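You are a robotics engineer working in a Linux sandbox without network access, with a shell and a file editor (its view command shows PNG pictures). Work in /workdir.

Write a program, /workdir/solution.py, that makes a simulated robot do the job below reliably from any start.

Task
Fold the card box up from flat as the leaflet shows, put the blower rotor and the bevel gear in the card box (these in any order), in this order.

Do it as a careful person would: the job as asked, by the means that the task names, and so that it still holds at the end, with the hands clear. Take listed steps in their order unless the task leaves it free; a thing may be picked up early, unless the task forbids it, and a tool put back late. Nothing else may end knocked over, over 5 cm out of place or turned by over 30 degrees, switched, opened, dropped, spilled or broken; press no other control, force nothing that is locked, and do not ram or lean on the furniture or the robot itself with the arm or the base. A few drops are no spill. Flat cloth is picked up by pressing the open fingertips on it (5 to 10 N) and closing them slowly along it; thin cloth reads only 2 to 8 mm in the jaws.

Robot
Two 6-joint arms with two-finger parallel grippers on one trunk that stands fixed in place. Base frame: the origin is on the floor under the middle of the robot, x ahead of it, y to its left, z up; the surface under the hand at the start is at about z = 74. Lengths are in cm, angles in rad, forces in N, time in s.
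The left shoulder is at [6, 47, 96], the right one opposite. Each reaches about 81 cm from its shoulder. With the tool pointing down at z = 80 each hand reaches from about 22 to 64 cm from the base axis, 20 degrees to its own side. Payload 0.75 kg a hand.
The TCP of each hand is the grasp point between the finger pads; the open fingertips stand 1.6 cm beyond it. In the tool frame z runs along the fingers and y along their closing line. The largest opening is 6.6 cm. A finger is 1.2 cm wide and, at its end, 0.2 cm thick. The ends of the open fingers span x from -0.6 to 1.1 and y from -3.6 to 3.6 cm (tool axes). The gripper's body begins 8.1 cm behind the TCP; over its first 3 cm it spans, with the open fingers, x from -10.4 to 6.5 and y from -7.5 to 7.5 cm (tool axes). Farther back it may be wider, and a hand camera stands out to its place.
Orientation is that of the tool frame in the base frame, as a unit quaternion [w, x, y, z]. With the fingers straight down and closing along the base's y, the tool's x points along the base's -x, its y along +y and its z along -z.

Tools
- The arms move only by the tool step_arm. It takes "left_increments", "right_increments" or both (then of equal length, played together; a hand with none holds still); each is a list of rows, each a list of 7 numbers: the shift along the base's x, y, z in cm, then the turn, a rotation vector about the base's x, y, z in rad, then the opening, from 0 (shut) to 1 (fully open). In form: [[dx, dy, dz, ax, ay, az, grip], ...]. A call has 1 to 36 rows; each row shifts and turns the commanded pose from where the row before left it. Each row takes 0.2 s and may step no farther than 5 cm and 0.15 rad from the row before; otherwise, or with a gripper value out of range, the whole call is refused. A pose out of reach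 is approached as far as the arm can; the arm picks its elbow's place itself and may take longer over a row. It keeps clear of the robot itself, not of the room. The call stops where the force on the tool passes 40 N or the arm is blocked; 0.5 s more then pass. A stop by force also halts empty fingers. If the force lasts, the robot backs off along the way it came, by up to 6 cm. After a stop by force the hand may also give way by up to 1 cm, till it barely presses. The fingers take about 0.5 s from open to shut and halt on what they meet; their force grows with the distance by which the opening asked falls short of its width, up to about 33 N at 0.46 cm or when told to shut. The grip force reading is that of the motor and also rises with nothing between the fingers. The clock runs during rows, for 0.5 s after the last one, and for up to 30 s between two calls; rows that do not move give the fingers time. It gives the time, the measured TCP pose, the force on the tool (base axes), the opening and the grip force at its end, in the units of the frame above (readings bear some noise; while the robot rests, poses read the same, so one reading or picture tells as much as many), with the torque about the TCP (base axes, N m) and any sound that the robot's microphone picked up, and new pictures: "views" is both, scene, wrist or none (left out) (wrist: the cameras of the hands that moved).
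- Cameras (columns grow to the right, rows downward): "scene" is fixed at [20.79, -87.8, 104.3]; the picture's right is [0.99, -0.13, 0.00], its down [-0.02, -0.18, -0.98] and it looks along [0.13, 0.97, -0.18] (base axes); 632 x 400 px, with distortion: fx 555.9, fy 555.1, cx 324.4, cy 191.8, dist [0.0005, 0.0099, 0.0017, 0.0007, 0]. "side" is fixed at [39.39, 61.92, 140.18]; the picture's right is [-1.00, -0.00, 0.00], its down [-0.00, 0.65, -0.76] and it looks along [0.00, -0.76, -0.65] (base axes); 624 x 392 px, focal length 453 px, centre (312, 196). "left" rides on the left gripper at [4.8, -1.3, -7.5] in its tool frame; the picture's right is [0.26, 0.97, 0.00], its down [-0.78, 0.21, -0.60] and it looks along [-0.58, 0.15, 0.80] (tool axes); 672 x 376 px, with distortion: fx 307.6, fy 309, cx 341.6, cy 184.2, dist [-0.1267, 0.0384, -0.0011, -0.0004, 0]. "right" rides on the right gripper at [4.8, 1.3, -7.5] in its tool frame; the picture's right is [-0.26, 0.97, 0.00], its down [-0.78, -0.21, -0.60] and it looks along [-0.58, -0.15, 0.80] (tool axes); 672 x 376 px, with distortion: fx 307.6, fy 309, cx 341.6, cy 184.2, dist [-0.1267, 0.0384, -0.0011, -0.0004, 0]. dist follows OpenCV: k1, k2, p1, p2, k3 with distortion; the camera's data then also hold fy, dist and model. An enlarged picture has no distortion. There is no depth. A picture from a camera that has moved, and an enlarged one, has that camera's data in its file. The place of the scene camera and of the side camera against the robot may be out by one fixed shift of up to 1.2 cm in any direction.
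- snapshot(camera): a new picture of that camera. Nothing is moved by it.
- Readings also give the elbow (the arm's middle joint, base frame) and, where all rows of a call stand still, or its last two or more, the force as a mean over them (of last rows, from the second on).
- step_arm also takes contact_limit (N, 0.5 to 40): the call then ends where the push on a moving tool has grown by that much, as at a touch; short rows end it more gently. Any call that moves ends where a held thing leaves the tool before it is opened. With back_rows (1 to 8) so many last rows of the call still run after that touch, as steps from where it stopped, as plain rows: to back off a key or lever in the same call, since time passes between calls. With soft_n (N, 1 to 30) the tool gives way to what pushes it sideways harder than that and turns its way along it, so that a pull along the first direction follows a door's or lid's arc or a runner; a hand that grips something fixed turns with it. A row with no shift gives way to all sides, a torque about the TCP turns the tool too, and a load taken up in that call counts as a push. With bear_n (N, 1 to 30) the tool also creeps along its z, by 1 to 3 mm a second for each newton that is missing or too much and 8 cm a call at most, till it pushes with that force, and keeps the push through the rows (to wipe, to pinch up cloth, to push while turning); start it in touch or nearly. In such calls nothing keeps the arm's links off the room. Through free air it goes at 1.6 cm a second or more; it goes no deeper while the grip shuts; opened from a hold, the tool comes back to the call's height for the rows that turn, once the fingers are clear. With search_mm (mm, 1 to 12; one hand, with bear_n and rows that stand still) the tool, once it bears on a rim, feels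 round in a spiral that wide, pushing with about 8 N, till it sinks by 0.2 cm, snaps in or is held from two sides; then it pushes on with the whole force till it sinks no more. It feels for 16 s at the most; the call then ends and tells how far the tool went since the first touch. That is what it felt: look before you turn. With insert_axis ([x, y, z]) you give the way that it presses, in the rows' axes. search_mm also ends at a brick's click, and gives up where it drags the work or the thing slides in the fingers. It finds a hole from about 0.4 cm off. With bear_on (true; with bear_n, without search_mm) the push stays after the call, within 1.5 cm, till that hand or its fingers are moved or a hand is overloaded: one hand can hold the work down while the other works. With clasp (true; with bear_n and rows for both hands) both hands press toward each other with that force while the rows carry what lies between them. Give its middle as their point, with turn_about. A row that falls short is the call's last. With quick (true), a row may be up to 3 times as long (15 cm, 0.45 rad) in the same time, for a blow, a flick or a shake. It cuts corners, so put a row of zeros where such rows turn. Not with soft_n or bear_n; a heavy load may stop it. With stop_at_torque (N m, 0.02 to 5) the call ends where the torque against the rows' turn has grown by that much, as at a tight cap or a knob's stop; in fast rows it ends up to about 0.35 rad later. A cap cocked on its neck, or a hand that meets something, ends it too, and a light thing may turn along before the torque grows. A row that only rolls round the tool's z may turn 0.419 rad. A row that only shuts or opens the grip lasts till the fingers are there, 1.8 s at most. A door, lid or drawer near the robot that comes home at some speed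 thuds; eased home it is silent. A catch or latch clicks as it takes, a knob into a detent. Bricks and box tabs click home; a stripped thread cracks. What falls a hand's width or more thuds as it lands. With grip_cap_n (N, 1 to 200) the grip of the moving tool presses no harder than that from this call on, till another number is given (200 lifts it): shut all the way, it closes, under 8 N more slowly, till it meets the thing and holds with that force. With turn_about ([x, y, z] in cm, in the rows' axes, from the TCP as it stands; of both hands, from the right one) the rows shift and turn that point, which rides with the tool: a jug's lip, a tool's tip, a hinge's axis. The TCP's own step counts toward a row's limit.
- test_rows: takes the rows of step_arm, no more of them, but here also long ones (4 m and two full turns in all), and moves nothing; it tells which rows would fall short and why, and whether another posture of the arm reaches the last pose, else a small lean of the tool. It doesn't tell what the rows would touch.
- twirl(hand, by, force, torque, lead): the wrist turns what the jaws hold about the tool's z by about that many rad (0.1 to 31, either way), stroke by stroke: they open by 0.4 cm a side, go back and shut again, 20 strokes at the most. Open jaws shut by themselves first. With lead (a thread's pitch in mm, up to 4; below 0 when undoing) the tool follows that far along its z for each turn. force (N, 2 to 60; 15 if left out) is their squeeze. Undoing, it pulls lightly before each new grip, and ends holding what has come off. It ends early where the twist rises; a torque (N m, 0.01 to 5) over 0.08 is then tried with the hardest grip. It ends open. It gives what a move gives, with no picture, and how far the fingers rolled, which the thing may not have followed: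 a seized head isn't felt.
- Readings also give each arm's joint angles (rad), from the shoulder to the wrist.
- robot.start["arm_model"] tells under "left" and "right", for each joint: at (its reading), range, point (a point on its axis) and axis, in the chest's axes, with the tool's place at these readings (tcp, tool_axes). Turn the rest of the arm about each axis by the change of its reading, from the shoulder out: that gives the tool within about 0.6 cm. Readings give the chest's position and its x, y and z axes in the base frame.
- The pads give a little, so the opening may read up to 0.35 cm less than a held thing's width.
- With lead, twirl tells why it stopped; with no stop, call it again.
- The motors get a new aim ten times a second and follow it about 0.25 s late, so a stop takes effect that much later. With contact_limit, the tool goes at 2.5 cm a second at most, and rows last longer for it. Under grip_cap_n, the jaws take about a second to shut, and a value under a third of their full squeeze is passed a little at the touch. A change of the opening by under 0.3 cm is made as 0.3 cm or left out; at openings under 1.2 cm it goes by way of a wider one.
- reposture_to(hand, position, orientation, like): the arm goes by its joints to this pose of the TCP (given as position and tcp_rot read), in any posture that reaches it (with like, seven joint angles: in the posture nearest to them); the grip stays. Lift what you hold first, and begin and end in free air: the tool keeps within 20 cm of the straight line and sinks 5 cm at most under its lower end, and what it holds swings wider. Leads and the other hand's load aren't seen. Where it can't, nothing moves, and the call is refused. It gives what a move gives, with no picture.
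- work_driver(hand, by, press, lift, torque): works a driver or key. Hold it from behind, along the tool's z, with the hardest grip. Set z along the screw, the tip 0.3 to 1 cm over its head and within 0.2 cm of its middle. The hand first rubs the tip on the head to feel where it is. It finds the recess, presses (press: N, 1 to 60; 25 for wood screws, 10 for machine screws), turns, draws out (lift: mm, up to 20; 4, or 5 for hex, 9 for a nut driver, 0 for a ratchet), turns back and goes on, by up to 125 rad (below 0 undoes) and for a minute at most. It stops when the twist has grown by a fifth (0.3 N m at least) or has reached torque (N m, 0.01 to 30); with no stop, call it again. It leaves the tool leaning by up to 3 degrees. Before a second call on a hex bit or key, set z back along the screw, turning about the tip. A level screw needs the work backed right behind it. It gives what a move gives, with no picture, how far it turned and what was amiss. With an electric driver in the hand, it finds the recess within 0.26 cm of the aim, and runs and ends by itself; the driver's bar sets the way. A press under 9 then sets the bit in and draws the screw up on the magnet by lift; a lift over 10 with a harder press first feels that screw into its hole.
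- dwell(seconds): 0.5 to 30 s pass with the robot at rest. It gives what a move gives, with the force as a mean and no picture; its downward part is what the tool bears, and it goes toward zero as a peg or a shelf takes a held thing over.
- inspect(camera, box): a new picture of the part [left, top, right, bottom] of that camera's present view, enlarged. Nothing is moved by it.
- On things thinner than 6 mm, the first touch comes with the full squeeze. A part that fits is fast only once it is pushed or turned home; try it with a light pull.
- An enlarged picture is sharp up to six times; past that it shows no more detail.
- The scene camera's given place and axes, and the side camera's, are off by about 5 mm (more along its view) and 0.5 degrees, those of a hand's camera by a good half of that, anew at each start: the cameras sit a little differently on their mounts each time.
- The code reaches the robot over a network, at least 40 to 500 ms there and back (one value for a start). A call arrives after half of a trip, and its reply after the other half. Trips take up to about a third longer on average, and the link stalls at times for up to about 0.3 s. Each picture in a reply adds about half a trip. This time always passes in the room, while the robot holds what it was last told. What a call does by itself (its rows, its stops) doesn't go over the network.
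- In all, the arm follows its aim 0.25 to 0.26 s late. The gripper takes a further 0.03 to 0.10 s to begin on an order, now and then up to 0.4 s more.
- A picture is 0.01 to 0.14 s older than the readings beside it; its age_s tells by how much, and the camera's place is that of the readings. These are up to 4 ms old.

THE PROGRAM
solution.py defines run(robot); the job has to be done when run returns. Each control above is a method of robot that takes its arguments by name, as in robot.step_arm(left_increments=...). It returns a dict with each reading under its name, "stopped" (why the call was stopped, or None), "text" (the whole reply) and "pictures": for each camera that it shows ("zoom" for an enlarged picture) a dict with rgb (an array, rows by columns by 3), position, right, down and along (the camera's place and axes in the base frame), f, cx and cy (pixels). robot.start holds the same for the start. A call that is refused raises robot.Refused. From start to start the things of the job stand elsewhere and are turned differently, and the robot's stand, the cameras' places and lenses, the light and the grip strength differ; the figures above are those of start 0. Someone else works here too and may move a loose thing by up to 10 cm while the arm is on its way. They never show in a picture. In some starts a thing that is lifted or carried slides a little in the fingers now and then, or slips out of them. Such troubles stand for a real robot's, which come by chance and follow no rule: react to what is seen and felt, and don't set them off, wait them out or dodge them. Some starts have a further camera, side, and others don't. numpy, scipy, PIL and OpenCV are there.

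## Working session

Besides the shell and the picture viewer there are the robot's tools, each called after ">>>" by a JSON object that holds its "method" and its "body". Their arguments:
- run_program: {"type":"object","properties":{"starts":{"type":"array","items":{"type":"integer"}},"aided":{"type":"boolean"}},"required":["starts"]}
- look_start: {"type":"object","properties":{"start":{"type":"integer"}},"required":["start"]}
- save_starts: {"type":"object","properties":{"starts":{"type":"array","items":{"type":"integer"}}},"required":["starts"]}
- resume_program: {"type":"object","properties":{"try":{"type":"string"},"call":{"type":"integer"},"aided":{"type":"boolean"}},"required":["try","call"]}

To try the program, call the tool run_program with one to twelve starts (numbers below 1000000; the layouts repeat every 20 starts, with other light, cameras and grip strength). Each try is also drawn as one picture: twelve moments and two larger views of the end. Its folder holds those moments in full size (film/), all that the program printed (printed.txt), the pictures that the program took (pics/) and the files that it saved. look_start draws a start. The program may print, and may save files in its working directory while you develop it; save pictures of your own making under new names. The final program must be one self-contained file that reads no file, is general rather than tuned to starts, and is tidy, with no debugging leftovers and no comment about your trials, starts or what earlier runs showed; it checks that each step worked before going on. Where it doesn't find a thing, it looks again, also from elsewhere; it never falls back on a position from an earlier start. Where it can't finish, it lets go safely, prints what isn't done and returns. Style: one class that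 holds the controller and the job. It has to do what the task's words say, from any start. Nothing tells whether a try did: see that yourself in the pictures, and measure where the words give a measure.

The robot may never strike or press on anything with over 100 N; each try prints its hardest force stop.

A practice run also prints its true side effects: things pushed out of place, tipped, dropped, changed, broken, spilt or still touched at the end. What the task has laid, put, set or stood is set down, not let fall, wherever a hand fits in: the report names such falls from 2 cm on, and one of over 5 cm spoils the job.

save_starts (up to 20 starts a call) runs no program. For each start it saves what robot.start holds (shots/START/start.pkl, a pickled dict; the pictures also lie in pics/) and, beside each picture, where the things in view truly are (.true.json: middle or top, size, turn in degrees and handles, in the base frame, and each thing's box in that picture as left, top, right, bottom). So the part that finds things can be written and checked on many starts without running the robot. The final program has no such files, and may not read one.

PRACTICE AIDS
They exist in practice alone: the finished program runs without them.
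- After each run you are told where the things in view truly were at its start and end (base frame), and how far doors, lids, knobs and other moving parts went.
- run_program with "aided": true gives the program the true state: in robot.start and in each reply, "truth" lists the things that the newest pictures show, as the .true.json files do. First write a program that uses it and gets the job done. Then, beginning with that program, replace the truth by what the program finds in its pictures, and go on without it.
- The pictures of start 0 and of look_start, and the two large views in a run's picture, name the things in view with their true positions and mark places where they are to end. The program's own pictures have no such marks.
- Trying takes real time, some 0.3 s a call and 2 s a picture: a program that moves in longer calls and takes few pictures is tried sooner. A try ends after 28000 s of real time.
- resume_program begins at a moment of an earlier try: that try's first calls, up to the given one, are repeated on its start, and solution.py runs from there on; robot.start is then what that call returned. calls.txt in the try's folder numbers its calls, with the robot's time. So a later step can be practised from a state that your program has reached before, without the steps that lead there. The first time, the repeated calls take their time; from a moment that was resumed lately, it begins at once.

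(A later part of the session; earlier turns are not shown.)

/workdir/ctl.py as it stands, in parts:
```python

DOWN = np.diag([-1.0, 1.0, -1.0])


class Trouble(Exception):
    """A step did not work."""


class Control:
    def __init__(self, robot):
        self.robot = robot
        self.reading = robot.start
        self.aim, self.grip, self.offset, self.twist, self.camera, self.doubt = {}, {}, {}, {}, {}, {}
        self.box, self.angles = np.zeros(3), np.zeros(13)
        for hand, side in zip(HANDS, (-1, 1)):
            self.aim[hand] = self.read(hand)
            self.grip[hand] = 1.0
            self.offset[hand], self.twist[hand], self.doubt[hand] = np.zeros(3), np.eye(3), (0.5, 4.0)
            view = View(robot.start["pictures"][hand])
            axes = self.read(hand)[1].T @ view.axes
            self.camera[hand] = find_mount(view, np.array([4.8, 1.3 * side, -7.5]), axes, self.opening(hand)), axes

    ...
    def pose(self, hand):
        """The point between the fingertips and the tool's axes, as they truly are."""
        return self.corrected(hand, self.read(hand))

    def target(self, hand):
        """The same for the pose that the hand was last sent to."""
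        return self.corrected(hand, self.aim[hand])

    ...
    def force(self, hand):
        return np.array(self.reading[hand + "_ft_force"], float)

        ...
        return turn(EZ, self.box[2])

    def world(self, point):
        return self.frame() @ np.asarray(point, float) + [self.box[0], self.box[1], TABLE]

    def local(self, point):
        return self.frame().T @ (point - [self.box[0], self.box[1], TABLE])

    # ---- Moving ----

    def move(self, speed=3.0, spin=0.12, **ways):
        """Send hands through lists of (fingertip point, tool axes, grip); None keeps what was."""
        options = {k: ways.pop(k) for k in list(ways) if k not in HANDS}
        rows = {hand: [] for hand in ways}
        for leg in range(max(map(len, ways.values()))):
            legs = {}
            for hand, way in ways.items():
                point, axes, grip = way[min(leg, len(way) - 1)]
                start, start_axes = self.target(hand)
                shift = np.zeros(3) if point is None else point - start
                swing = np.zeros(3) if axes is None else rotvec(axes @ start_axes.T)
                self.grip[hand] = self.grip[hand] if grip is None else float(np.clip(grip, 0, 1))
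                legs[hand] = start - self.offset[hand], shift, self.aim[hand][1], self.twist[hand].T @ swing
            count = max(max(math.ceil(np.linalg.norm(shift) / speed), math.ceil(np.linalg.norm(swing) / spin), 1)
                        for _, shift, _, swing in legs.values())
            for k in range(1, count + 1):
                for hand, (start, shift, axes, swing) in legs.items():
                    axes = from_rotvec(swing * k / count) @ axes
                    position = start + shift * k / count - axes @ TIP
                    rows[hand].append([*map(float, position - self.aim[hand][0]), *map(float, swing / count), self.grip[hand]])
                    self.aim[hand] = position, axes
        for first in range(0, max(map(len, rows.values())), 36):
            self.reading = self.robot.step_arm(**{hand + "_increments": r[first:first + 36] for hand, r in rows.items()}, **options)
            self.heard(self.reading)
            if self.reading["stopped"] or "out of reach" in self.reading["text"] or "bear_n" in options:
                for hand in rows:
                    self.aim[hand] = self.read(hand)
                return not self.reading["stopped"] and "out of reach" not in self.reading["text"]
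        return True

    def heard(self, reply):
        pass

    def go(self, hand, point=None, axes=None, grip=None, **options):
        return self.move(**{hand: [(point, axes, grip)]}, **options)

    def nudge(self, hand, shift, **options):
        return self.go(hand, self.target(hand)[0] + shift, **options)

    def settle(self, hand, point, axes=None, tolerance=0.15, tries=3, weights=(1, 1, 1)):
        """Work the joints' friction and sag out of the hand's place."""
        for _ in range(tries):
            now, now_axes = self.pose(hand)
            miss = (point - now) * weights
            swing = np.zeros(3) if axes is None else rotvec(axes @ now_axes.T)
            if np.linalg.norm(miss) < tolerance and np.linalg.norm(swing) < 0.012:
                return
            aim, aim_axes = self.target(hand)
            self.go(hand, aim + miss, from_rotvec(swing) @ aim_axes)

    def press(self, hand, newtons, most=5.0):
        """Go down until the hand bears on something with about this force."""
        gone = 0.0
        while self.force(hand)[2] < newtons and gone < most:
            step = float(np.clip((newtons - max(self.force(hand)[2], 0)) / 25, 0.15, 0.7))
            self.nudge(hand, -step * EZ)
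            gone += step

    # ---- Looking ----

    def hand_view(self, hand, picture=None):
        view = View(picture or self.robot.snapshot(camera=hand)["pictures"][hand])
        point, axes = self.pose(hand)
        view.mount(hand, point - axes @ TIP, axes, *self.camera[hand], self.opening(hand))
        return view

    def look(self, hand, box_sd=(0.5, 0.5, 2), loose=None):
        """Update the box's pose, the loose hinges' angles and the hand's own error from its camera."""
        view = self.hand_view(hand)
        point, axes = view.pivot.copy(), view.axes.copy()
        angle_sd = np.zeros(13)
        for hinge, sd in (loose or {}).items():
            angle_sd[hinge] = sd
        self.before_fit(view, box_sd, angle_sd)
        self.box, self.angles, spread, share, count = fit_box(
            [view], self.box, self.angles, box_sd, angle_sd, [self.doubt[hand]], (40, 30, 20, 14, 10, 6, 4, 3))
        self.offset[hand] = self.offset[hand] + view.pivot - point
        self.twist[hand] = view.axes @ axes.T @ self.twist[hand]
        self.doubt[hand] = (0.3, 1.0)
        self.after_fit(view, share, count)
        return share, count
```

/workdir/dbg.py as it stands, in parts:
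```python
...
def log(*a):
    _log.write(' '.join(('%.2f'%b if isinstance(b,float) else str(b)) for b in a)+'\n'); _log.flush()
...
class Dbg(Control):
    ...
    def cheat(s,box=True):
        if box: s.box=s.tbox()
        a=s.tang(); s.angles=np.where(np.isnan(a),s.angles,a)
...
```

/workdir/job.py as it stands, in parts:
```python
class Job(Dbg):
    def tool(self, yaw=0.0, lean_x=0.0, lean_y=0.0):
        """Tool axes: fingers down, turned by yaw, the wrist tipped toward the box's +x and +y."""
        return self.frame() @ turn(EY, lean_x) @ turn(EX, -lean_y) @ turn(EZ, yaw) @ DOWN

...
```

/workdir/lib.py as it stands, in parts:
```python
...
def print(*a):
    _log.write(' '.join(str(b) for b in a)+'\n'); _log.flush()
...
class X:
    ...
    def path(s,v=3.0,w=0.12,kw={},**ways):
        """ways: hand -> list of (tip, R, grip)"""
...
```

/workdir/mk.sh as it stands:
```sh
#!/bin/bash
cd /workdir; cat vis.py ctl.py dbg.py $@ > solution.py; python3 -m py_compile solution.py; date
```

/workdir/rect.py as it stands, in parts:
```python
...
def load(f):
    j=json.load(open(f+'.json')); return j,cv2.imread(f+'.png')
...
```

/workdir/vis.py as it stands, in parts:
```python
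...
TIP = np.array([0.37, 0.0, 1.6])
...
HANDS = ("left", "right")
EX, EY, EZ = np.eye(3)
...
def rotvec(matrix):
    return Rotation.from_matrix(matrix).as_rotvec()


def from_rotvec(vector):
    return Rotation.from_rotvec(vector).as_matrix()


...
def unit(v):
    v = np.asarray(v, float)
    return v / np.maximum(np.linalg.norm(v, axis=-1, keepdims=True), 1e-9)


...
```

>>> {"method": "run_program", "body": {"starts": [10,3]}}

```text
start 10: the program ran to its end; ended at 85 s after 70 calls; force stops 0; side effects: none; picture: runs/027_start10/film.png
truly, at the start (base frame, cm): card box middle [35.0, 14.2, 74.1], turned -90.0 degrees; blower rotor middle [31.6, -16.5, 75.7], turned -112.0 degrees; card box inside top [35.4, 14.2, 74.3], turned -90.0 degrees; bevel gear middle [39.0, -19.6, 75.6], turned -112.0 degrees; card box left back ear middle [44.8, 27.6, 74.1], turned to 0.0 degrees (shut 90.0, open 0.0); card box left outer wall middle [35.1, 28.2, 74.1], turned to 0.0 degrees (shut 90.0, open 0.0); card box left wall top middle [35.1, 31.7, 74.1], turned to 0.0 degrees (shut 90.0, open 0.0); card box back wall middle [44.9, 14.2, 74.1], turned to 0.0 degrees (shut 90.0, open 0.0); card box left inner wall middle [35.1, 35.1, 74.1], turned to 0.0 degrees (shut 90.0, open 0.0); card box right inner wall middle [35.0, -6.7, 74.1], turned to 0.0 degrees (shut 90.0, open 0.0); order tray middle [35.3, -18.0, 74.6], turned -112.0 degrees; card box right wall top middle [35.0, -3.3, 74.1], turned to 0.0 degrees (shut 90.0, open 0.0); card box right outer wall middle [35.0, 0.2, 74.1], turned to 0.0 degrees (shut 90.0, open 0.0); card box left front ear middle [25.4, 27.7, 74.1], turned to 0.0 degrees (shut 90.0, open 0.0); card box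 right front ear middle [25.3, 0.7, 74.1], turned to 0.0 degrees (shut 90.0, open 0.0); card box right back ear middle [44.7, 0.7, 74.1], turned to 0.0 degrees (shut 90.0, open 0.0)
truly, at the end (base frame, cm): card box middle [35.0, 14.2, 74.1], turned -90.0 degrees; blower rotor middle [31.6, -16.5, 75.7], turned -112.0 degrees; card box inside top [35.4, 14.2, 74.3], turned -90.0 degrees; bevel gear middle [39.0, -19.6, 75.6], turned -112.0 degrees; card box left back ear middle [44.8, 27.6, 74.1], turned to 0.0 degrees (shut 90.0, open 0.0); card box back wall middle [44.9, 14.2, 74.1], turned to 0.0 degrees (shut 90.0, open 0.0); order tray middle [35.3, -18.0, 74.6], turned -112.0 degrees; card box left outer wall middle [35.1, 28.2, 74.1], turned to 0.0 degrees (shut 90.0, open 0.0); card box left wall top middle [35.1, 31.7, 74.1], turned to 0.0 degrees (shut 90.0, open 0.0); card box right inner wall middle [35.0, -6.7, 74.1], turned to 0.0 degrees (shut 90.0, open 0.0); card box right wall top middle [35.0, -3.3, 74.1], turned to 0.0 degrees (shut 90.0, open 0.0); card box left inner wall middle [35.1, 35.1, 74.1], turned to 0.0 degrees (shut 90.0, open 0.0); card box right outer wall middle [35.0, 0.2, 74.1], turned to 0.0 degrees (shut 90.0, open 0.0); card box left front ear middle [25.4, 27.7, 74.1], turned to 0.0 degrees (shut 90.0, open 0.0); card box front wall middle [25.2, 14.2, 74.1], turned to 0.0 degrees (shut 90.0, open 0.0); card box right back ear middle [44.7, 0.7, 74.1], turned to 0.0 degrees (shut 90.0, open 0.0)
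truly, parts that move: card box left back ear turns from 90 (shut) to 0 (open) degrees: 0 at the start, 0 to 0 on the way, 0 at the end; card box left outer wall turns from 90 (shut) to 0 (open) degrees: 0 at the start, 0 to 0 on the way, 0 at the end; card box left wall top turns from 90 (shut) to 0 (open) degrees: 0 at the start, 0 to 0 on the way, 0 at the end; card box back wall turns from 90 (shut) to 0 (open) degrees: 0 at the start, 0 to 0 on the way, 0 at the end; card box left inner wall turns from 90 (shut) to 0 (open) degrees: 0 at the start, 0 to 0 on the way, 0 at the end; card box right inner wall turns from 90 (shut) to 0 (open) degrees: 0 at the start, 0 to 0 on the way, 0 at the end; card box right wall top turns from 90 (shut) to 0 (open) degrees: 0 at the start, 0 to 0 on the way, 0 at the end; card box right outer wall turns from 90 (shut) to 0 (open) degrees: 0 at the start, 0 to 0 on the way, 0 at the end

start 3: the program ran to its end; ended at 98 s after 70 calls; force stops 0; side effects: none; picture: runs/027_start3/film.png
truly, at the start (base frame, cm): card box middle [26.0, 19.8, 74.1], turned -66.0 degrees; blower rotor middle [25.2, -20.2, 75.7], turned -3.0 degrees; card box inside top [26.4, 19.9, 74.3], turned -66.0 degrees; bevel gear middle [25.6, -12.2, 75.6], turned -3.0 degrees; card box back wall middle [35.0, 23.8, 74.1], turned to 0.0 degrees (shut 90.0, open 0.0); card box left back ear middle [29.3, 36.0, 74.1], turned to 0.0 degrees (shut 90.0, open 0.0); card box left outer wall middle [20.3, 32.5, 74.1], turned to 0.0 degrees (shut 90.0, open 0.0); card box left wall top middle [18.9, 35.7, 74.1], turned to 0.0 degrees (shut 90.0, open 0.0); order tray middle [25.4, -16.2, 74.6], turned -3.0 degrees; card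 box right back ear middle [40.4, 11.4, 74.1], turned to 0.0 degrees (shut 90.0, open 0.0); card box right inner wall middle [34.6, 0.7, 74.1], turned to 0.0 degrees (shut 90.0, open 0.0); card box left inner wall middle [17.4, 38.8, 74.1], turned to 0.0 degrees (shut 90.0, open 0.0); card box right wall top middle [33.2, 3.8, 74.1], turned to 0.0 degrees (shut 90.0, open 0.0); box leaflet middle [63.5, 19.4, 87.3], turned -107.0 degrees; card box right outer wall middle [31.7, 7.0, 74.1], turned to 0.0 degrees (shut 90.0, open 0.0); card box right front ear middle [22.7, 3.5, 74.1], turned to 0.0 degrees (shut 90.0, open 0.0)
truly, at the end (base frame, cm): card box middle [26.0, 19.8, 74.1], turned -66.0 degrees; blower rotor middle [25.2, -20.2, 75.7], turned -3.0 degrees; card box inside top [26.4, 19.9, 74.3], turned -66.0 degrees; bevel gear middle [25.6, -12.2, 75.6], turned -3.0 degrees; card box back wall middle [35.0, 23.8, 74.1], turned to 0.0 degrees (shut 90.0, open 0.0); card box right back ear middle [40.4, 11.4, 74.1], turned to 0.0 degrees (shut 90.0, open 0.0); order tray middle [25.4, -16.2, 74.6], turned -3.0 degrees; box leaflet middle [63.5, 19.4, 87.3], turned -107.0 degrees; card box right outer wall middle [31.7, 7.0, 74.1], turned to 0.0 degrees (shut 90.0, open 0.0); card box right inner wall middle [34.6, 0.7, 74.1], turned to 0.0 degrees (shut 90.0, open 0.0); folded teal t-shirt middle [52.2, -30.0, 79.2], turned -90.0 degrees; card box left back ear middle [29.3, 36.0, 74.1], turned to 0.0 degrees (shut 90.0, open 0.0); card box right wall top middle [33.2, 3.8, 74.1], turned to 0.0 degrees (shut 90.0, open 0.0); folded teal t-shirt middle [53.3, -30.1, 77.1], turned -89.0 degrees; folded teal t-shirt middle [52.5, -29.8, 75.0], turned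 -91.0 degrees; card box left outer wall middle [20.3, 32.5, 74.1], turned to 0.0 degrees (shut 90.0, open 0.0)
truly, parts that move: card box back wall turns from 90 (shut) to 0 (open) degrees: 0 at the start, 0 to 0 on the way, 0 at the end; card box left back ear turns from 90 (shut) to 0 (open) degrees: 0 at the start, 0 to 0 on the way, 0 at the end; card box left outer wall turns from 90 (shut) to 0 (open) degrees: 0 at the start, 0 to 0 on the way, 0 at the end; card box left wall top turns from 90 (shut) to 0 (open) degrees: 0 at the start, 0 to 0 on the way, 0 at the end; card box right back ear turns from 90 (shut) to 0 (open) degrees: 0 at the start, 0 to 0 on the way, 0 at the end; card box right inner wall turns from 90 (shut) to 0 (open) degrees: 0 at the start, 0 to 0 on the way, 0 at the end; card box left inner wall turns from 90 (shut) to 0 (open) degrees: 0 at the start, 0 to 0 on the way, 0 at the end; card box right wall top turns from 90 (shut) to 0 (open) degrees: 0 at the start, 0 to 0 on the way, 0 at the end
```

```bash
cd /workdir; cat > cal.py <<'E'
import pickle,numpy as np,sys
from vis import *
np.set_printoptions(precision=3,suppress=True,linewidth=200)
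J6=[0,1,3,4,5,6]
def fk(m,q,chest):
    R=np.eye(3); t=np.array(chest,float); pts=[]; ax=[]
    for i,a in zip(J6,q):
        p=np.array(m['point'][i]); w=unit(m['axis'][i]); pts.append(R@p+t); ax.append(R@w)
        r=from_rotvec(w*(a-m['at'][i])); t=t+R@(p-r@p); R=R@r
    P=R@m['tcp']+t; ax=np.array(ax); pts=np.array(pts)
    return P,R@np.array(m['tool_axes']).T,np.c_[np.cross(ax,P-pts),ax].T,pts
if __name__=='__main__':
  for d in ('runs/027_start10','runs/027_start3'):
    M,chest,keys,D=pickle.load(open(d+'/cal.pkl','rb')); print(chest,keys)
    for h in HANDS:
        E=[];Q=[];G=[];T=[];e0=[];Js=[];C=[]
        for r in D:
            aim,read,q,F,Tq,ok=r[h]; q=np.array(q)[J6]
            P,R,J,pts=fk(M[h],q,chest); e0.append(P-read[0])
            c=np.r_[read[0]-aim[0],rotvec(read[1]@aim[1].T)]; C.append(c)
            e=np.linalg.solve(J,c); E.append(e); Q.append(q-e); Js.append(J)
            T.append(J.T@np.r_[np.array(F)/100,Tq]); G.append(J[2])
        E,Q,G,T,Js,C=map(np.array,(E,Q,G,T,Js,C)); ok=np.array([r[h][5] for r in D])
        print(d,h,'fk err',np.mean(e0,0),np.std(e0,0),'ok',ok.mean(),'cart err',C[ok].mean(0),C[ok].std(0))
        res=np.zeros_like(E)
        for j in range(6):
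            best=None
            for w in np.arange(0,.03,.0005):
                s=0; S=[]
                for k in range(len(Q)):
                    s=np.clip(s-(Q[k,j]-Q[k-1,j] if k else 0),-w,w); S.append(s)
                S=np.array(S); A=np.c_[np.ones(len(S)),G[:,j]]; m=ok.copy(); m[0]=False
                c=np.linalg.lstsq(A[m],(E[:,j]-S)[m],rcond=None)[0]; r_=(E[:,j]-S-A@c)
                if best is None or r_[m].std()<best[0]: best=(r_[m].std(),w,c,r_)
            res[:,j]=best[3]
            k=np.linalg.lstsq(np.c_[E[:,j],np.ones(len(E)),G[:,j]][ok],T[ok,j],rcond=None)
            print(j,'mean %.4f sd %.4f -> %.4f  w %.4f const %.4f g %.6f'%(E[ok,j].mean(),E[ok,j].std(),best[0],best[1],*best[2]),'kp',k[0],'rs %.3f'%np.sqrt(k[1][0]/len(E)) if len(k[1]) else '')
        print('resid cart',np.einsum('nij,nj->ni',Js,res)[m].std(0))
E
python3 cal.py
```

```text
[-0.0, -0.01, 95.99] ['stopped', 'text', 'time_s', 'left_position', 'left_tcp_rot', 'left_ft_force', 'left_ft_torque', 'left_opening', 'left_grasp_force', 'left_joint angles', 'left_elbow', 'right_position', 'right_tcp_rot', 'right_ft_force', 'right_ft_torque', 'right_opening', 'right_grasp_force', 'right_joint angles', 'right_elbow', 'right hand out of reach, approached as far as the arm can', "left joints allow a turn about the tool's z of", "right joints allow a turn about the tool's z of", 'chest position', 'chest axes', 'pictures']
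runs/027_start10 left fk err [ 0.001 -0.011 -0.006] [0.029 0.028 0.031] ok 0.8 cart err [-0.245  0.224  0.184  0.006  0.009  0.002] [0.247 0.172 0.334 0.017 0.016 0.008]
0 mean -0.0019 sd 0.0112 -> 0.0099  w 0.0055 const -0.0000 g 0.000000 kp [ 5.724 -0.024  0.   ] 
1 mean -0.0090 sd 0.0110 -> 0.0075  w 0.0090 const -0.0302 g -0.000579 kp [10.935 -0.649 -0.024] rs 0.481
2 mean 0.0046 sd 0.0138 -> 0.0115  w 0.0080 const 0.0061 g 0.000081 kp [69.275 -0.514 -0.019] rs 1.141
3 mean -0.0060 sd 0.0260 -> 0.0259  w 0.0000 const -0.0028 g -0.001037 kp [ 0.753 -0.056 -0.004] rs 0.157
4 mean 0.0130 sd 0.0198 -> 0.0181  w 0.0000 const 0.0125 g -0.001786 kp [-3.465  0.159  0.02 ] rs 0.804
5 mean 0.0072 sd 0.0290 -> 0.0190  w 0.0015 const 0.0056 g 18.027709 kp [ 0.243 -0.024 -2.841] rs 0.043
resid cart [0.148 0.122 0.166 0.018 0.017 0.016]
runs/027_start10 right fk err [-0.     0.006 -0.007] [0.034 0.024 0.036] ok 0.8 cart err [-0.211 -0.361 -0.214 -0.015  0.028 -0.   ] [0.211 0.192 0.389 0.011 0.018 0.007]
0 mean -0.0052 sd 0.0108 -> 0.0092  w 0.0055 const -0.0040 g 0.000000 kp [2.558 0.104 0.   ] 
1 mean 0.0083 sd 0.0138 -> 0.0087  w 0.0120 const -0.0476 g -0.001214 kp [-3.379  0.581  0.005] rs 0.426
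2 mean -0.0063 sd 0.0115 -> 0.0075  w 0.0080 const -0.0643 g -0.001993 kp [113.242   9.397   0.294] rs 1.045
3 mean -0.0004 sd 0.0299 -> 0.0289  w 0.0010 const -0.0079 g 0.001983 kp [-0.585 -0.021 -0.003] rs 0.122
4 mean 0.0284 sd 0.0121 -> 0.0100  w 0.0030 const 0.0292 g 0.001640 kp [-26.522   1.024   0.118] rs 1.013
5 mean 0.0060 sd 0.0280 -> 0.0247  w 0.0065 const 0.0166 g 5.706304 kp [ 0.102 -0.006  4.03 ] rs 0.046
resid cart [0.154 0.182 0.317 0.013 0.018 0.012]
[0.0, -0.0, 96.01] ['stopped', 'text', 'time_s', 'left_position', 'left_tcp_rot', 'left_ft_force', 'left_ft_torque', 'left_opening', 'left_grasp_force', 'left_joint angles', 'left_elbow', 'right_position', 'right_tcp_rot', 'right_ft_force', 'right_ft_torque', 'right_opening', 'right_grasp_force', 'right_joint angles', 'right_elbow', 'right hand out of reach, approached as far as the arm can', "left joints allow a turn about the tool's z of", "right joints allow a turn about the tool's z of", 'chest position', 'chest axes', 'pictures']
runs/027_start3 left fk err [ 0.006 -0.003  0.011] [0.032 0.033 0.033] ok 0.8 cart err [-0.259  0.202 -0.158  0.008  0.011 -0.001] [0.245 0.19  0.345 0.013 0.011 0.007]
0 mean -0.0013 sd 0.0105 -> 0.0082  w 0.0075 const 0.0012 g 0.000000 kp [14.035  0.022  0.   ] 
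1 mean -0.0002 sd 0.0098 -> 0.0049  w 0.0100 const -0.0303 g -0.000830 kp [ 6.405 -0.578 -0.019] rs 0.398
2 mean 0.0047 sd 0.0101 -> 0.0072  w 0.0070 const 0.0047 g 0.000015 kp [104.922  -1.186  -0.039] rs 0.959
3 mean -0.0040 sd 0.0203 -> 0.0199  w 0.0030 const -0.0011 g -0.001093 kp [-1.023 -0.05  -0.003] rs 0.161
4 mean 0.0074 sd 0.0137 -> 0.0123  w 0.0000 const 0.0072 g -0.001349 kp [2.327 0.108 0.026] rs 0.776
5 mean 0.0026 sd 0.0235 -> 0.0217  w 0.0050 const 0.0024 g -3.910063 kp [ 0.282 -0.025 -1.593] rs 0.045
resid cart [0.125 0.11  0.138 0.013 0.01  0.005]
runs/027_start3 right fk err [-0.013 -0.003  0.003] [0.031 0.027 0.033] ok 0.8 cart err [-0.26  -0.354 -0.212 -0.014  0.029  0.   ] [0.221 0.249 0.382 0.012 0.016 0.007]
0 mean -0.0050 sd 0.0115 -> 0.0095  w 0.0065 const -0.0036 g 0.000000 kp [1.975 0.084 0.   ] 
1 mean 0.0070 sd 0.0134 -> 0.0085  w 0.0120 const -0.0605 g -0.001456 kp [-2.78  -1.35  -0.036] rs 0.462
2 mean -0.0042 sd 0.0122 -> 0.0080  w 0.0095 const -0.0546 g -0.001717 kp [113.075   8.178   0.256] rs 1.098
3 mean 0.0012 sd 0.0312 -> 0.0299  w 0.0000 const -0.0055 g 0.001808 kp [-1.079 -0.006 -0.009] rs 0.130
4 mean 0.0276 sd 0.0097 -> 0.0090  w 0.0025 const 0.0282 g 0.000828 kp [-25.083   1.007   0.109] rs 1.100
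5 mean 0.0048 sd 0.0306 -> 0.0247  w 0.0205 const -0.0034 g -9.215240 kp [ 0.799  0.008 12.43 ] rs 0.047
resid cart [0.142 0.204 0.31  0.014 0.019 0.013]
```

```bash
cd /workdir; cut -c1-260 runs/027_start10/log.txt | head -8; python3 - <<'E'
from cal import *
M,chest,keys,D=pickle.load(open('runs/027_start10/cal.pkl','rb'))
for h in HANDS[:1]:
  pq=None
  for k,r in enumerate(D[:45]):
    aim,read,q,F,Tq,ok=r[h]; q=np.array(q)[J6]
    P,R,J,pts=fk(M[h],q,chest)
    c=np.r_[read[0]-aim[0],rotvec(read[1]@aim[1].T)]; e=np.linalg.solve(J,c)
    T=J.T@np.r_[np.array(F),np.array(Tq)*100]; T=(J[:3].T@np.array(F)/100+J[3:].T@np.array(Tq))
    print(k,int(ok),'dq',np.int32(1000*(q-e-pq)) if k else '','e',np.int32(1000*e),'T',T.round(1)); pq=q-e
E
```

```text
  # ['right hand out of reach, approached as far as the arm can: row 12 (row 12: joint 6 at its end (1 is at the shoulder); short by 0.3 cm and 0.052 rad)']
  # ['right hand out of reach, approached as far as the arm can: row 1 (row 1: joint 6 at its end (1 is at the shoulder); short by 0.5 cm and 0.122 rad)']
  # ['right hand out of reach, approached as far as the arm can: row 1 (row 1: joint 6 at its end (1 is at the shoulder); short by 0.5 cm and 0.122 rad)']
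  # ['right hand out of reach, approached as far as the arm can: row 1 (row 1: joint 6 at its end (1 is at the shoulder); short by 0.4 cm and 0.14 rad)']
  # ['right hand out of reach, approached as far as the arm can: row 1 (row 1: joint 6 at its end (1 is at the shoulder); short by 0.5 cm and 0.14 rad)']
  # ['right hand out of reach, approached as far as the arm can: row 1 (row 1: joint 6 at its end (1 is at the shoulder); short by 0.4 cm and 0.122 rad)']
  # ['right hand out of reach, approached as far as the arm can: row 1 (row 1: joint 6 at its end (1 is at the shoulder); short by 0.4 cm and 0.122 rad)']
  # ['right hand out of reach, approached as far as the arm can: row 1 (row 1: joint 6 at its end (1 is at the shoulder); short by 0.3 cm and 0.122 rad)']
0 1 dq  e [-10   3 -22  16  47  -9] T [-0.1 -0.2 -1.5  0.2 -0.8  0. ]
1 1 dq [ 4  6 -6  0  0  3] e [-15  -3 -13  16  46 -14] T [ 0.1  0.2  0.1 -0.1  0.  -0.1]
2 1 dq [ 5 -5  7  3 -3  2] e [-18   2 -21  15  47 -17] T [-0.4 -0.5 -1.7 -0.1 -0.8 -0.1]
3 1 dq [ 35 -57 101  12 -50  16] e [-24   7 -23  15  50 -26] T [-0.3 -0.1 -1.7 -0.1 -0.9 -0.1]
4 1 dq [  25  -31   15 -137    1  121] e [-23   0 -17  32  42 -37] T [-0.3 -0.  -1.6 -0.  -0.9 -0.1]
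5 1 dq [ 23 -38  45   0 -10  23] e [-22  -1 -18  27  45 -35] T [-0.7 -0.1 -1.4 -0.3 -0.8 -0. ]
6 1 dq [ 16   3 -20  -5  16  22] e [-22  -6   1  28  35 -37] T [-0.   1.   1.5 -0.2  0.4 -0. ]
7 1 dq [  69  235 -294  223 -156 -137] e [-22  -7   5  23  40 -23] T [ 0.1  0.4  1.9 -0.2  1.   0. ]
8 1 dq [  8  11 -18  -7   7  18] e [-21  -5   3  29  32 -33] T [ 0.2  0.2  1.7 -0.2  0.8 -0. ]
9 1 dq [-38   0  15  21  -5 -56] e [-11  -5 -12  22  38 -18] T [ 0.4 -1.3 -1.   0.3 -0.1  0. ]
10 1 dq [11 12 -7  0 -8 11] e [-17  -4  -5  23  39 -28] T [ 0.2 -0.3  0.8 -0.1  0.5 -0. ]
11 1 dq [ -4  -8 -10 -32  13  24] e [-13   5   1  35  35 -39] T [-0.   0.8  1.3 -0.2  0.5 -0. ]
12 1 dq [ 3  0 -7 -3  6  7] e [-16   4   3  32  35 -37] T [ 0.   1.2  1.5 -0.2  0.4 -0. ]
13 1 dq [ 14  -8  -3 -10   7  21] e [-17  12   5  32  33 -35] T [-0.3  1.9  1.4 -0.4  0.2 -0.1]
14 1 dq [ 106  241 -404   -4  519 1839] e [ -1 -21  29  -6 -16   0] T [ 0.5  0.3  2.2 -0.3  1.4 -0.1]
15 1 dq [ -8  65 -93  -4  29   2] e [  5 -25  37  -2 -18   0] T [ 0.8  0.6  2.3 -0.1  1.4 -0.1]
16 1 dq [  2  25 -55  -4  27  14] e [  2 -20  28   0 -12   1] T [ 0.3  0.4  2.2 -0.3  1.4 -0.1]
17 1 dq [ 12  24 -22   0  -4  11] e [ -2 -19  30  -3 -10   2] T [ 0.2  0.9  2.5 -0.4  1.6 -0.1]
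18 1 dq [  10  -67  103   21 -110  -25] e [-2  8  3 -5  0 16] T [-0.   0.  -2.   0.3 -1.4  0.1]
19 1 dq [  5   0  17   5 -15  -2] e [-5  5  9 -5 -6 14] T [-0.6 -0.1 -2.2  0.1 -1.5  0. ]
20 1 dq [-4 -3  4 -2  0 -3] e [ 0  6  8 -3 -8 17] T [-0.6  0.1 -2.   0.1 -1.5  0. ]
21 1 dq [  57 -422  619 -187 -482   54] e [-3 -5 -1 -2  6  1] T [-0.1 -0.  -1.4  0.  -0.8 -0. ]
22 1 dq [ -8  15  -2   7 -13 -19] e [  5 -23   4  -9   5  11] T [ 0.3 -0.7 -0.5  0.1 -0.1  0. ]
23 1 dq [ 19  14  55  15 -69   0] e [ -4 -25   0 -11  10  11] T [-0.  -0.9 -1.1  0.1 -0.3  0. ]
24 1 dq [ 17  -7  26  -4 -22  17] e [ -2 -17   1  -6   8   5] T [ 0.1 -0.5 -0.9  0.1 -0.3 -0. ]
25 1 dq [-11  -1  20 -25 -42   2] e [  8 -16   0 -10  12  12] T [ 0.1 -0.4 -1.4  0.  -0.6 -0. ]
26 1 dq [ 15  -2  11  -6 -13  18] e [  0 -15  -1 -11  11   9] T [-0.2 -0.7 -1.4 -0.  -0.5 -0. ]
27 1 dq [  9  -7  17  -3 -13  11] e [-4 -7  0 -8  8  0] T [-0.4 -0.1 -1.3 -0.2 -0.6 -0.1]
28 1 dq [-190  222 -348  561  661 -349] e [  3 -25  23  -5 -14  11] T [ 0.8  0.2  1.5 -0.3  0.9 -0. ]
29 1 dq [  1 -43 107  28 -49 -49] e [ 2 -5  0 -7 -3 23] T [-0.6  0.4 -1.4  0.2 -1.   0. ]
30 1 dq [ -7 -12  28   2  -6 -15] e [ 3 -9  5 -4 -4 22] T [-0.7 -0.  -1.7  0.3 -1.   0. ]
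31 1 dq [ 4 -8  6  0 -1  4] e [-1 -8  5 -3 -6 17] T [-0.8  0.3 -1.5  0.1 -1.  -0. ]
32 1 dq [  21   30  -68 -103   63  104] e [ -2 -30  28   4 -16   9] T [ 0.3  0.   1.6 -0.3  0.9 -0. ]
33 1 dq [ 12  58 -70   0   2  15] e [  0 -27  26  -2 -13  10] T [ 0.6  0.5  1.8 -0.4  0.9 -0. ]
34 1 dq [ -5 -16  31   0  -7  -8] e [ 4 -8  9 -1 -9 18] T [-0.6  0.2 -1.7  0.3 -1.2  0.1]
35 1 dq [ -33  -71 -135 -693 -128  294] e [  2   2  19   6   0 -10] T [ 0.1  1.5  1.1  0.1  0.2 -0. ]
36 1 dq [-26 -13  14   0  -4 -27] e [ 0  4  4  4  3 -4] T [ 0.2  0.5 -0.8  0.1 -0.7  0. ]
37 1 dq [23  4  0  0  0 24] e [ -8   0   4   4   1 -14] T [ 0.   0.5 -0.8 -0.1 -0.7 -0.1]
38 1 dq [-23  47 -86   2  38 -27] e [  0 -17  21   1  -4  -2] T [-0.3  0.3  1.8 -0.1  1.   0. ]
39 1 dq [ 66   6  -1 -94  45 119] e [ -3 -19  18   6 -10  -9] T [-0.3  0.   0.9 -0.   0.6  0. ]
40 1 dq [ 5  6 -5  1 -4  3] e [ -4 -21  21   0  -7  -3] T [-0.3  0.2  1.5 -0.1  1.  -0. ]
41 1 dq [-14  13  32  -2 -47  -6] e [  2 -23  10   1  -7   5] T [-0.1 -0.7 -0.8  0.1 -0.2  0.1]
42 1 dq [-100 -212  381  689 -285  972] e [ 14   4 -18 -60  18  62] T [-0.6 -0.4 -2.  -0.  -1.  -0.1]
43 1 dq [-16  76 -30  32 -29 -54] e [ 13 -22   8 -61  16  70] T [ 0.4  0.1  1.6 -0.2  0.9  0. ]
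44 1 dq [  5   5 -12  -4   3  11] e [  8 -19   4 -58  14  64] T [ 0.2  0.3  1.8 -0.2  0.8 -0. ]
```

```bash
cd /workdir; cat > cal2.py <<'E'
from cal import *
from scipy.optimize import least_squares
for d in ('runs/027_start10','runs/027_start3'):
    M,chest,keys,D=pickle.load(open(d+'/cal.pkl','rb'))
    n=[r['left'][5] for r in D].index(False); D=D[:n]
    for h in HANDS:
        q=np.array([np.array(r[h][2])[J6] for r in D]); Js=np.array([fk(M[h],a,chest)[2] for a in q])
        def res(p,full=False):
            C=np.array([np.r_[r[h][1][0]-r[h][0][0]-p[:3],rotvec(r[h][1][1]@(r[h][0][1]@from_rotvec(p[3:6])).T)] for r in D])
            E=np.linalg.solve(Js,C[...,None])[...,0]; Q=q-E; w=abs(p[6:12]); s=np.zeros(6); S=[]
            for k in range(len(Q)):
                s=np.clip(s-(Q[k]-Q[k-1] if k else 0),-w,w); S.append(s)
            R=E-np.array(S); R[:,1:5]-=Js[:,2,1:5]*p[12:16]*1e-3
            c=np.einsum('nij,nj->ni',Js,R)[1:]
            if full: return c,R[1:],np.einsum('nij,nj->ni',Js,np.array(S)),E
            return (c*[1,1,1,20,20,20]).ravel()
        o=least_squares(res,np.r_[np.zeros(6),np.full(6,.008),np.zeros(4)],loss='soft_l1',f_scale=.1); p=o.x; c,R,S,E=res(p,True)
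        print(d[-7:],h,n,'off',p[:3],np.degrees(p[3:6]),'\n  w',abs(p[6:12])*1000,'sag',p[12:16],'\n  resid',c.std(0),'joint',R.std(0)*1000,'fric',S.std(0))
        F=np.array([np.r_[np.array(r[h][3])/100,r[h][4]] for r in D]); 
        T=np.einsum('nij,ni->nj',Js,F)
        print('  corr',np.array([[np.corrcoef(T[:,i],E[:,j])[0,1] for j in range(6)] for i in range(6)]).round(1).tolist())
E
python3 cal2.py
```

```text
start10 left 56 off [-0.074  0.088  1.027] [ 0.68  -1.239 -0.134] 
  w [ 3.328 10.245  9.589  2.36   3.147  6.133] sag [-0.601  0.058 -0.408 -0.399] 
  resid [0.082 0.075 0.087 0.002 0.003 0.003] joint [2.155 2.978 3.451 2.794 3.589 4.871] fric [0.215 0.159 0.266 0.004 0.006 0.004]
  corr [[0.2, -0.6, 0.6, 0.0, -0.3, -0.2], [0.0, 0.1, 0.6, 0.3, -0.4, -0.3], [0.1, -0.7, 1.0, 0.1, -0.6, -0.3], [0.2, 0.5, -0.7, -0.2, 0.5, 0.5], [0.1, -0.8, 0.9, 0.1, -0.5, -0.2], [0.3, 0.1, -0.3, -0.1, 0.2, 0.6]]
start10 right 56 off [-0.103 -0.101  1.106] [-1.261 -0.679  0.051] 
  w [ 4.263 13.016  7.8    1.019  2.849  4.926] sag [-0.603  0.035 -1.    -0.21 ] 
  resid [0.102 0.096 0.117 0.003 0.003 0.004] joint [2.6   3.75  5.433 3.836 4.586 4.235] fric [0.168 0.142 0.399 0.005 0.006 0.003]
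  corr [[0.2, -0.6, 0.5, 0.2, -0.2, -0.4], [0.1, -0.2, 0.5, 0.1, -0.4, -0.2], [-0.1, -0.9, 0.8, 0.4, -0.4, -0.5], [0.5, 0.6, -0.7, -0.5, 0.3, 0.6], [-0.0, -0.9, 0.8, 0.4, -0.4, -0.4], [0.4, 0.4, -0.3, -0.1, 0.1, 0.7]]
_start3 left 56 off [-0.065  0.013  0.678] [ 0.42  -0.914  0.074] 
  w [5.874 9.315 7.942 3.617 1.877 6.613] sag [-0.572 -0.025 -0.346 -0.604] 
  resid [0.105 0.079 0.127 0.002 0.003 0.003] joint [2.451 3.46  4.649 3.309 3.784 4.268] fric [0.207 0.189 0.246 0.004 0.005 0.005]
  corr [[0.4, -0.5, 0.5, -0.2, -0.2, 0.1], [0.1, 0.1, 0.5, 0.1, -0.4, -0.2], [0.1, -0.7, 0.9, 0.1, -0.5, -0.2], [0.4, 0.4, -0.6, -0.3, 0.4, 0.5], [0.1, -0.8, 0.8, 0.1, -0.4, -0.2], [0.5, 0.2, -0.3, -0.1, 0.2, 0.5]]
_start3 right 56 off [-0.18  -0.16   1.244] [-1.133 -0.833 -0.104] 
  w [ 4.626 12.545  9.633  3.334  2.172  5.081] sag [-0.7    0.145 -0.583 -0.473] 
  resid [0.111 0.139 0.127 0.002 0.003 0.003] joint [3.093 4.58  7.436 3.668 4.857 4.453] fric [0.191 0.178 0.351 0.005 0.004 0.003]
  corr [[0.2, -0.7, 0.5, 0.2, -0.1, -0.1], [-0.2, -0.2, 0.5, 0.2, -0.2, -0.2], [-0.1, -0.8, 0.7, 0.2, -0.2, -0.3], [0.4, 0.4, -0.4, -0.0, 0.1, 0.5], [0.0, -0.8, 0.7, 0.1, -0.2, -0.2], [0.3, 0.1, -0.2, 0.3, 0.1, 0.5]]
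```

```bash
cd /workdir; cp ctl.py ctl_old.py; python3 - <<'E'
s=open('ctl.py').read()
a=s.index('    # ---- Moving ----'); b=s.index('    def heard(self, reply):')
new='''    # ---- Moving ----

    def joints(self, hand):
        return np.array(self.reading[hand + "_joint angles"], float)[JOINTS]

    def chain(self, hand, joints):
        """The TCP, the tool's axes and the Jacobian at these joint angles."""
        model = self.robot.start["arm_model"][hand]
        rotation, shift = np.array(self.reading["chest axes"]).T, np.array(self.reading["chest position"], float)
        points, axes = [], []
        for k, angle in zip(JOINTS, joints):
            point, axis = np.array(model["point"][k]), unit(model["axis"][k])
            points.append(rotation @ point + shift)
            axes.append(rotation @ axis)
            r = from_rotvec(axis * (angle - model["at"][k]))
            shift, rotation = shift + rotation @ (point - r @ point), rotation @ r
        position = rotation @ model["tcp"] + shift
        return position, rotation @ np.transpose(model["tool_axes"]), np.c_[np.cross(axes, position - points), axes].T

    def solve(self, hand, joints, position, axes, rounds=2):
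        for _ in range(rounds):
            now, now_axes, jacobian = self.chain(hand, joints)
            weighted = jacobian * [[1], [1], [1], [20], [20], [20]]
            miss = np.r_[position - now, 20 * rotvec(axes @ now_axes.T)]
            joints = joints + np.clip(np.linalg.solve(weighted.T @ weighted + 0.5 * np.eye(6), weighted.T @ miss), -0.4, 0.4)
        return joints, jacobian

    def lead(self, hand, jacobian, axes):
        """How far the command must lie from a pose, given the joints' friction and sag and the wanted push."""
        load = jacobian.T @ np.r_[self.push[hand], np.cross(axes @ TIP, self.push[hand])]
        return jacobian @ (PLAY * self.sense[hand] + SAG * jacobian[2] + GIVE * load)

    def rows(self, hand, path):
        """Command rows that take a hand along a list of (TCP, tool axes, grip, push)."""
        position, axes = self.aim[hand]
        joints, _ = self.solve(hand, self.joints(hand), position, axes)
        rows = []
        for next_position, next_axes, self.grip[hand], self.push[hand] in path:
            before, (joints, jacobian) = joints, self.solve(hand, joints, next_position, next_axes)
            self.sense[hand] = np.clip(self.sense[hand] + (joints - before) / 0.0015, -1, 1)
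            lead = self.ahead[hand] + np.clip(self.lead(hand, jacobian, next_axes) - self.ahead[hand], -MOST_LEAD, MOST_LEAD)
            swing = from_rotvec(lead[3:]) @ next_axes @ axes.T @ from_rotvec(-self.ahead[hand][3:])
            shift = next_position - position + lead[:3] - self.ahead[hand][:3]
            rows.append([*map(float, shift), *map(float, rotvec(swing)), self.grip[hand]])
            position, axes, self.ahead[hand] = next_position, next_axes, lead
        self.aim[hand] = position, axes
        return rows

    def move(self, speed=3.0, spin=0.11, rebase=True, **ways):
        """Send hands through lists of (fingertip point, tool axes, grip, push); None or nothing keeps what was."""
        options = {k: ways.pop(k) for k in list(ways) if k not in HANDS}
        paths = {hand: [] for hand in ways}
        state = {hand: (*self.target(hand), self.grip[hand], self.push[hand]) for hand in ways}
        for leg in range(max(map(len, ways.values()))):
            goals = {hand: [old if new is None else new for old, new in itertools.zip_longest(state[hand], way[min(leg, len(way) - 1)])]
                     for hand, way in ways.items()}
            swings = {hand: rotvec(goals[hand][1] @ state[hand][1].T) for hand in ways}
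            count = max(math.ceil(max(np.linalg.norm(goals[hand][0] - state[hand][0]) / speed, np.linalg.norm(swings[hand]) / spin,
                                      np.linalg.norm(goals[hand][3] - state[hand][3]) / 6, 1)) for hand in ways)
            for hand, t in itertools.product(ways, np.arange(1, count + 1) / count):
                (point, axes, _, push), goal = state[hand], goals[hand]
                axes = self.twist[hand].T @ from_rotvec(swings[hand] * t) @ axes
                position = point + (goal[0] - point) * t - self.offset[hand] - axes @ TIP
                paths[hand].append((position, axes, float(np.clip(goal[2], 0, 1)), push + (goal[3] - push) * t))
            state = goals
        for first in range(0, max(map(len, paths.values())), 36):
            rows = {hand + "_increments": self.rows(hand, path[first:first + 36]) for hand, path in paths.items()}
            self.reading = self.robot.step_arm(**rows, **options)
            self.heard(self.reading)
            done = not self.reading["stopped"] and "out of reach" not in self.reading["text"]
            if not done:
                break
        if rebase or not done:
            for hand in ways:
                self.aim[hand] = self.read(hand)
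        return done

'''
c=s.index('    def go(self'); d=s.index('    # ---- Looking')
new2='''    def go(self, hand, point=None, axes=None, grip=None, push=None, **options):
        return self.move(**{hand: [(point, axes, grip, push)]}, **options)

    def nudge(self, hand, shift, **options):
        return self.go(hand, self.target(hand)[0] + shift, **options)

    def settle(self, hand, point, axes, tolerance=0.15, tries=3):
        """Go to a pose in free air, and correct what is left."""
        for _ in range(tries):
            now, now_axes = self.pose(hand)
            if np.linalg.norm(point - now) < tolerance and np.linalg.norm(rotvec(axes @ now_axes.T)) < 0.01:
                return
            self.go(hand, point, axes)

'''
s=s[:a]+new+s[b:c]+new2+s[d:]
s=s.replace('''DOWN = np.diag([-1.0, 1.0, -1.0])
''','''DOWN = np.diag([-1.0, 1.0, -1.0])
JOINTS = [0, 1, 3, 4, 5, 6]
PLAY = np.array([4.5, 11.0, 8.5, 2.5, 2.5, 5.5]) * 1e-3
SAG = np.array([0, 0.62, 0, 0.5, 0.4, 0]) * 1e-3
GIVE = np.array([1, 1, 1, 1, 1, 1]) * 0.0
MOST_LEAD = np.array([1.1, 1.1, 1.1, 0.022, 0.022, 0.022])
''')
s=s.replace('''        self.box, self.angles = np.zeros(3), np.zeros(13)
''','''        self.push, self.sense, self.ahead = {}, {}, {}
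        self.box, self.angles = np.zeros(3), np.zeros(13)
''').replace('''            self.grip[hand] = 1.0
''','''            self.grip[hand], self.push[hand], self.sense[hand] = 1.0, np.zeros(3), np.zeros(6)
            self.ahead[hand] = self.lead(hand, self.chain(hand, self.joints(hand))[2], DOWN)
''')
open('ctl.py','w').write(s)
E
cat > e12.py <<'E'
def run_(robot):
    x=Job(robot); x.cheat(); D=[]; W=x.world
    def rec(h,tag):
        a,r=x.aim[h],x.read(h)
        D.append((tag,h,a,r,x.joints(h),x.force(h),x.reading[h+'_ft_torque'],x.chain(h,x.joints(h))[2],x.sense[h].copy()))
        log(tag,h,'miss',r[0]-a[0],np.degrees(rotvec(r[1]@a[1].T)).round(1),'F',x.force(h),'T',x.reading[h+'_ft_torque'])
    for h,spot,ax in (('left',(0,5),x.tool(90)),('left',(3,-8),x.tool(0)),('left',(-3,19),x.tool(90,20,0)),('right',(0,-8),x.tool(90,0,-32)),('right',(0,-20),x.tool(0))):
        x.go(h,W([*spot,9]),ax,0,rebase=False); rec(h,'far'); x.aim[h]=x.read(h)
        x.look(h,(.05,.05,.1))
        for z in (1.5,2.,1.):
            x.go(h,W([*spot,z]),ax,rebase=False); rec(h,'near'); x.aim[h]=x.read(h)
        for k in range(6):
            x.nudge(h,-.5*EZ,rebase=False); rec(h,'press')
            if x.force(h)[2]>22: break
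        for d in (EX,-EX,-EX,EX,EY,-EY,-EY,EY):
            x.nudge(h,d,rebase=False); rec(h,'side')
        x.go(h,W([*spot,9]),ax,0,rebase=False); rec(h,'up'); x.aim[h]=x.read(h)
        if spot==(-3,19): x.nudge(h,6*EZ)
    pickle.dump(D,open('cal.pkl','wb'))
E
./mk.sh job.py e12.py
```

```text
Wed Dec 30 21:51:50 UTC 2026
```

>>> {"method": "run_program", "body": {"starts": [10], "aided": true}}

```text
start 10: the program ran to its end; ended at 113 s after 97 calls; force stops 1, the hardest at 40 N; side effects: none; picture: runs/028_start10/film.png
truly, at the start (base frame, cm): card box middle [35.0, 14.2, 74.1], turned -90.0 degrees; blower rotor middle [31.6, -16.5, 75.7], turned -112.0 degrees; card box inside top [35.4, 14.2, 74.3], turned -90.0 degrees; bevel gear middle [39.0, -19.6, 75.6], turned -112.0 degrees; card box left back ear middle [44.8, 27.6, 74.1], turned to 0.0 degrees (shut 90.0, open 0.0); card box left outer wall middle [35.1, 28.2, 74.1], turned to 0.0 degrees (shut 90.0, open 0.0); card box left wall top middle [35.1, 31.7, 74.1], turned to 0.0 degrees (shut 90.0, open 0.0); card box back wall middle [44.9, 14.2, 74.1], turned to 0.0 degrees (shut 90.0, open 0.0); card box left inner wall middle [35.1, 35.1, 74.1], turned to 0.0 degrees (shut 90.0, open 0.0); card box right inner wall middle [35.0, -6.7, 74.1], turned to 0.0 degrees (shut 90.0, open 0.0); order tray middle [35.3, -18.0, 74.6], turned -112.0 degrees; card box right wall top middle [35.0, -3.3, 74.1], turned to 0.0 degrees (shut 90.0, open 0.0); card box right outer wall middle [35.0, 0.2, 74.1], turned to 0.0 degrees (shut 90.0, open 0.0); card box left front ear middle [25.4, 27.7, 74.1], turned to 0.0 degrees (shut 90.0, open 0.0); card box right front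 ear middle [25.3, 0.7, 74.1], turned to 0.0 degrees (shut 90.0, open 0.0); card box right back ear middle [44.7, 0.7, 74.1], turned to 0.0 degrees (shut 90.0, open 0.0)
truly, at the end (base frame, cm): card box middle [37.9, 14.0, 74.2], turned -90.0 degrees; blower rotor middle [31.6, -16.9, 75.7], turned -111.0 degrees; card box inside top [38.3, 14.0, 74.3], turned -90.0 degrees; bevel gear middle [39.1, -19.8, 75.6], turned -111.0 degrees; card box right inner wall middle [38.1, -6.9, 74.2], turned to 0.1 degrees (shut 90.0, open 0.0); card box right wall top middle [38.1, -3.5, 74.2], turned to -0.1 degrees (shut 90.0, open 0.0); card box right outer wall middle [38.0, 0.0, 74.2], turned to 0.0 degrees (shut 90.0, open 0.0); card box right front ear middle [28.4, 0.4, 74.2], turned to 0.0 degrees (shut 90.0, open 0.0); order tray middle [35.3, -18.4, 74.6], turned -111.0 degrees; card box left wall top middle [37.8, 31.5, 74.2], turned to -0.0 degrees (shut 90.0, open 0.0); card box right back ear middle [47.7, 0.6, 74.2], turned to 0.0 degrees (shut 90.0, open 0.0); card box left inner wall middle [37.8, 34.9, 74.2], turned to 0.0 degrees (shut 90.0, open 0.0); card box left outer wall middle [37.9, 28.0, 74.2], turned to 0.0 degrees (shut 90.0, open 0.0); card box left front ear middle [28.2, 27.4, 74.2], turned to 0.0 degrees (shut 90.0, open 0.0); card box left back ear middle [47.5, 27.5, 74.2], turned to 0.0 degrees (shut 90.0, open 0.0); card box front wall middle [28.1, 13.9, 74.2], turned to 0.0 degrees (shut 90.0, open 0.0)
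truly, parts that move: card box left back ear turns from 90 (shut) to 0 (open) degrees: 0 at the start, 0 to 0 on the way, 0 at the end; card box left outer wall turns from 90 (shut) to 0 (open) degrees: 0 at the start, 0 to 0 on the way, 0 at the end; card box left wall top turns from 90 (shut) to 0 (open) degrees: 0 at the start, -0.2 to 0 on the way, -0 at the end; card box back wall turns from 90 (shut) to 0 (open) degrees: 0 at the start, 0 to 0 on the way, 0 at the end; card box left inner wall turns from 90 (shut) to 0 (open) degrees: 0 at the start, 0 to 0.3 on the way, 0 at the end; card box right inner wall turns from 90 (shut) to 0 (open) degrees: 0 at the start, 0 to 0.2 on the way, 0.1 at the end; card box right wall top turns from 90 (shut) to 0 (open) degrees: 0 at the start, -0.2 to 0 on the way, -0.1 at the end; card box right outer wall turns from 90 (shut) to 0 (open) degrees: 0 at the start, 0 to 0 on the way, 0 at the end
```

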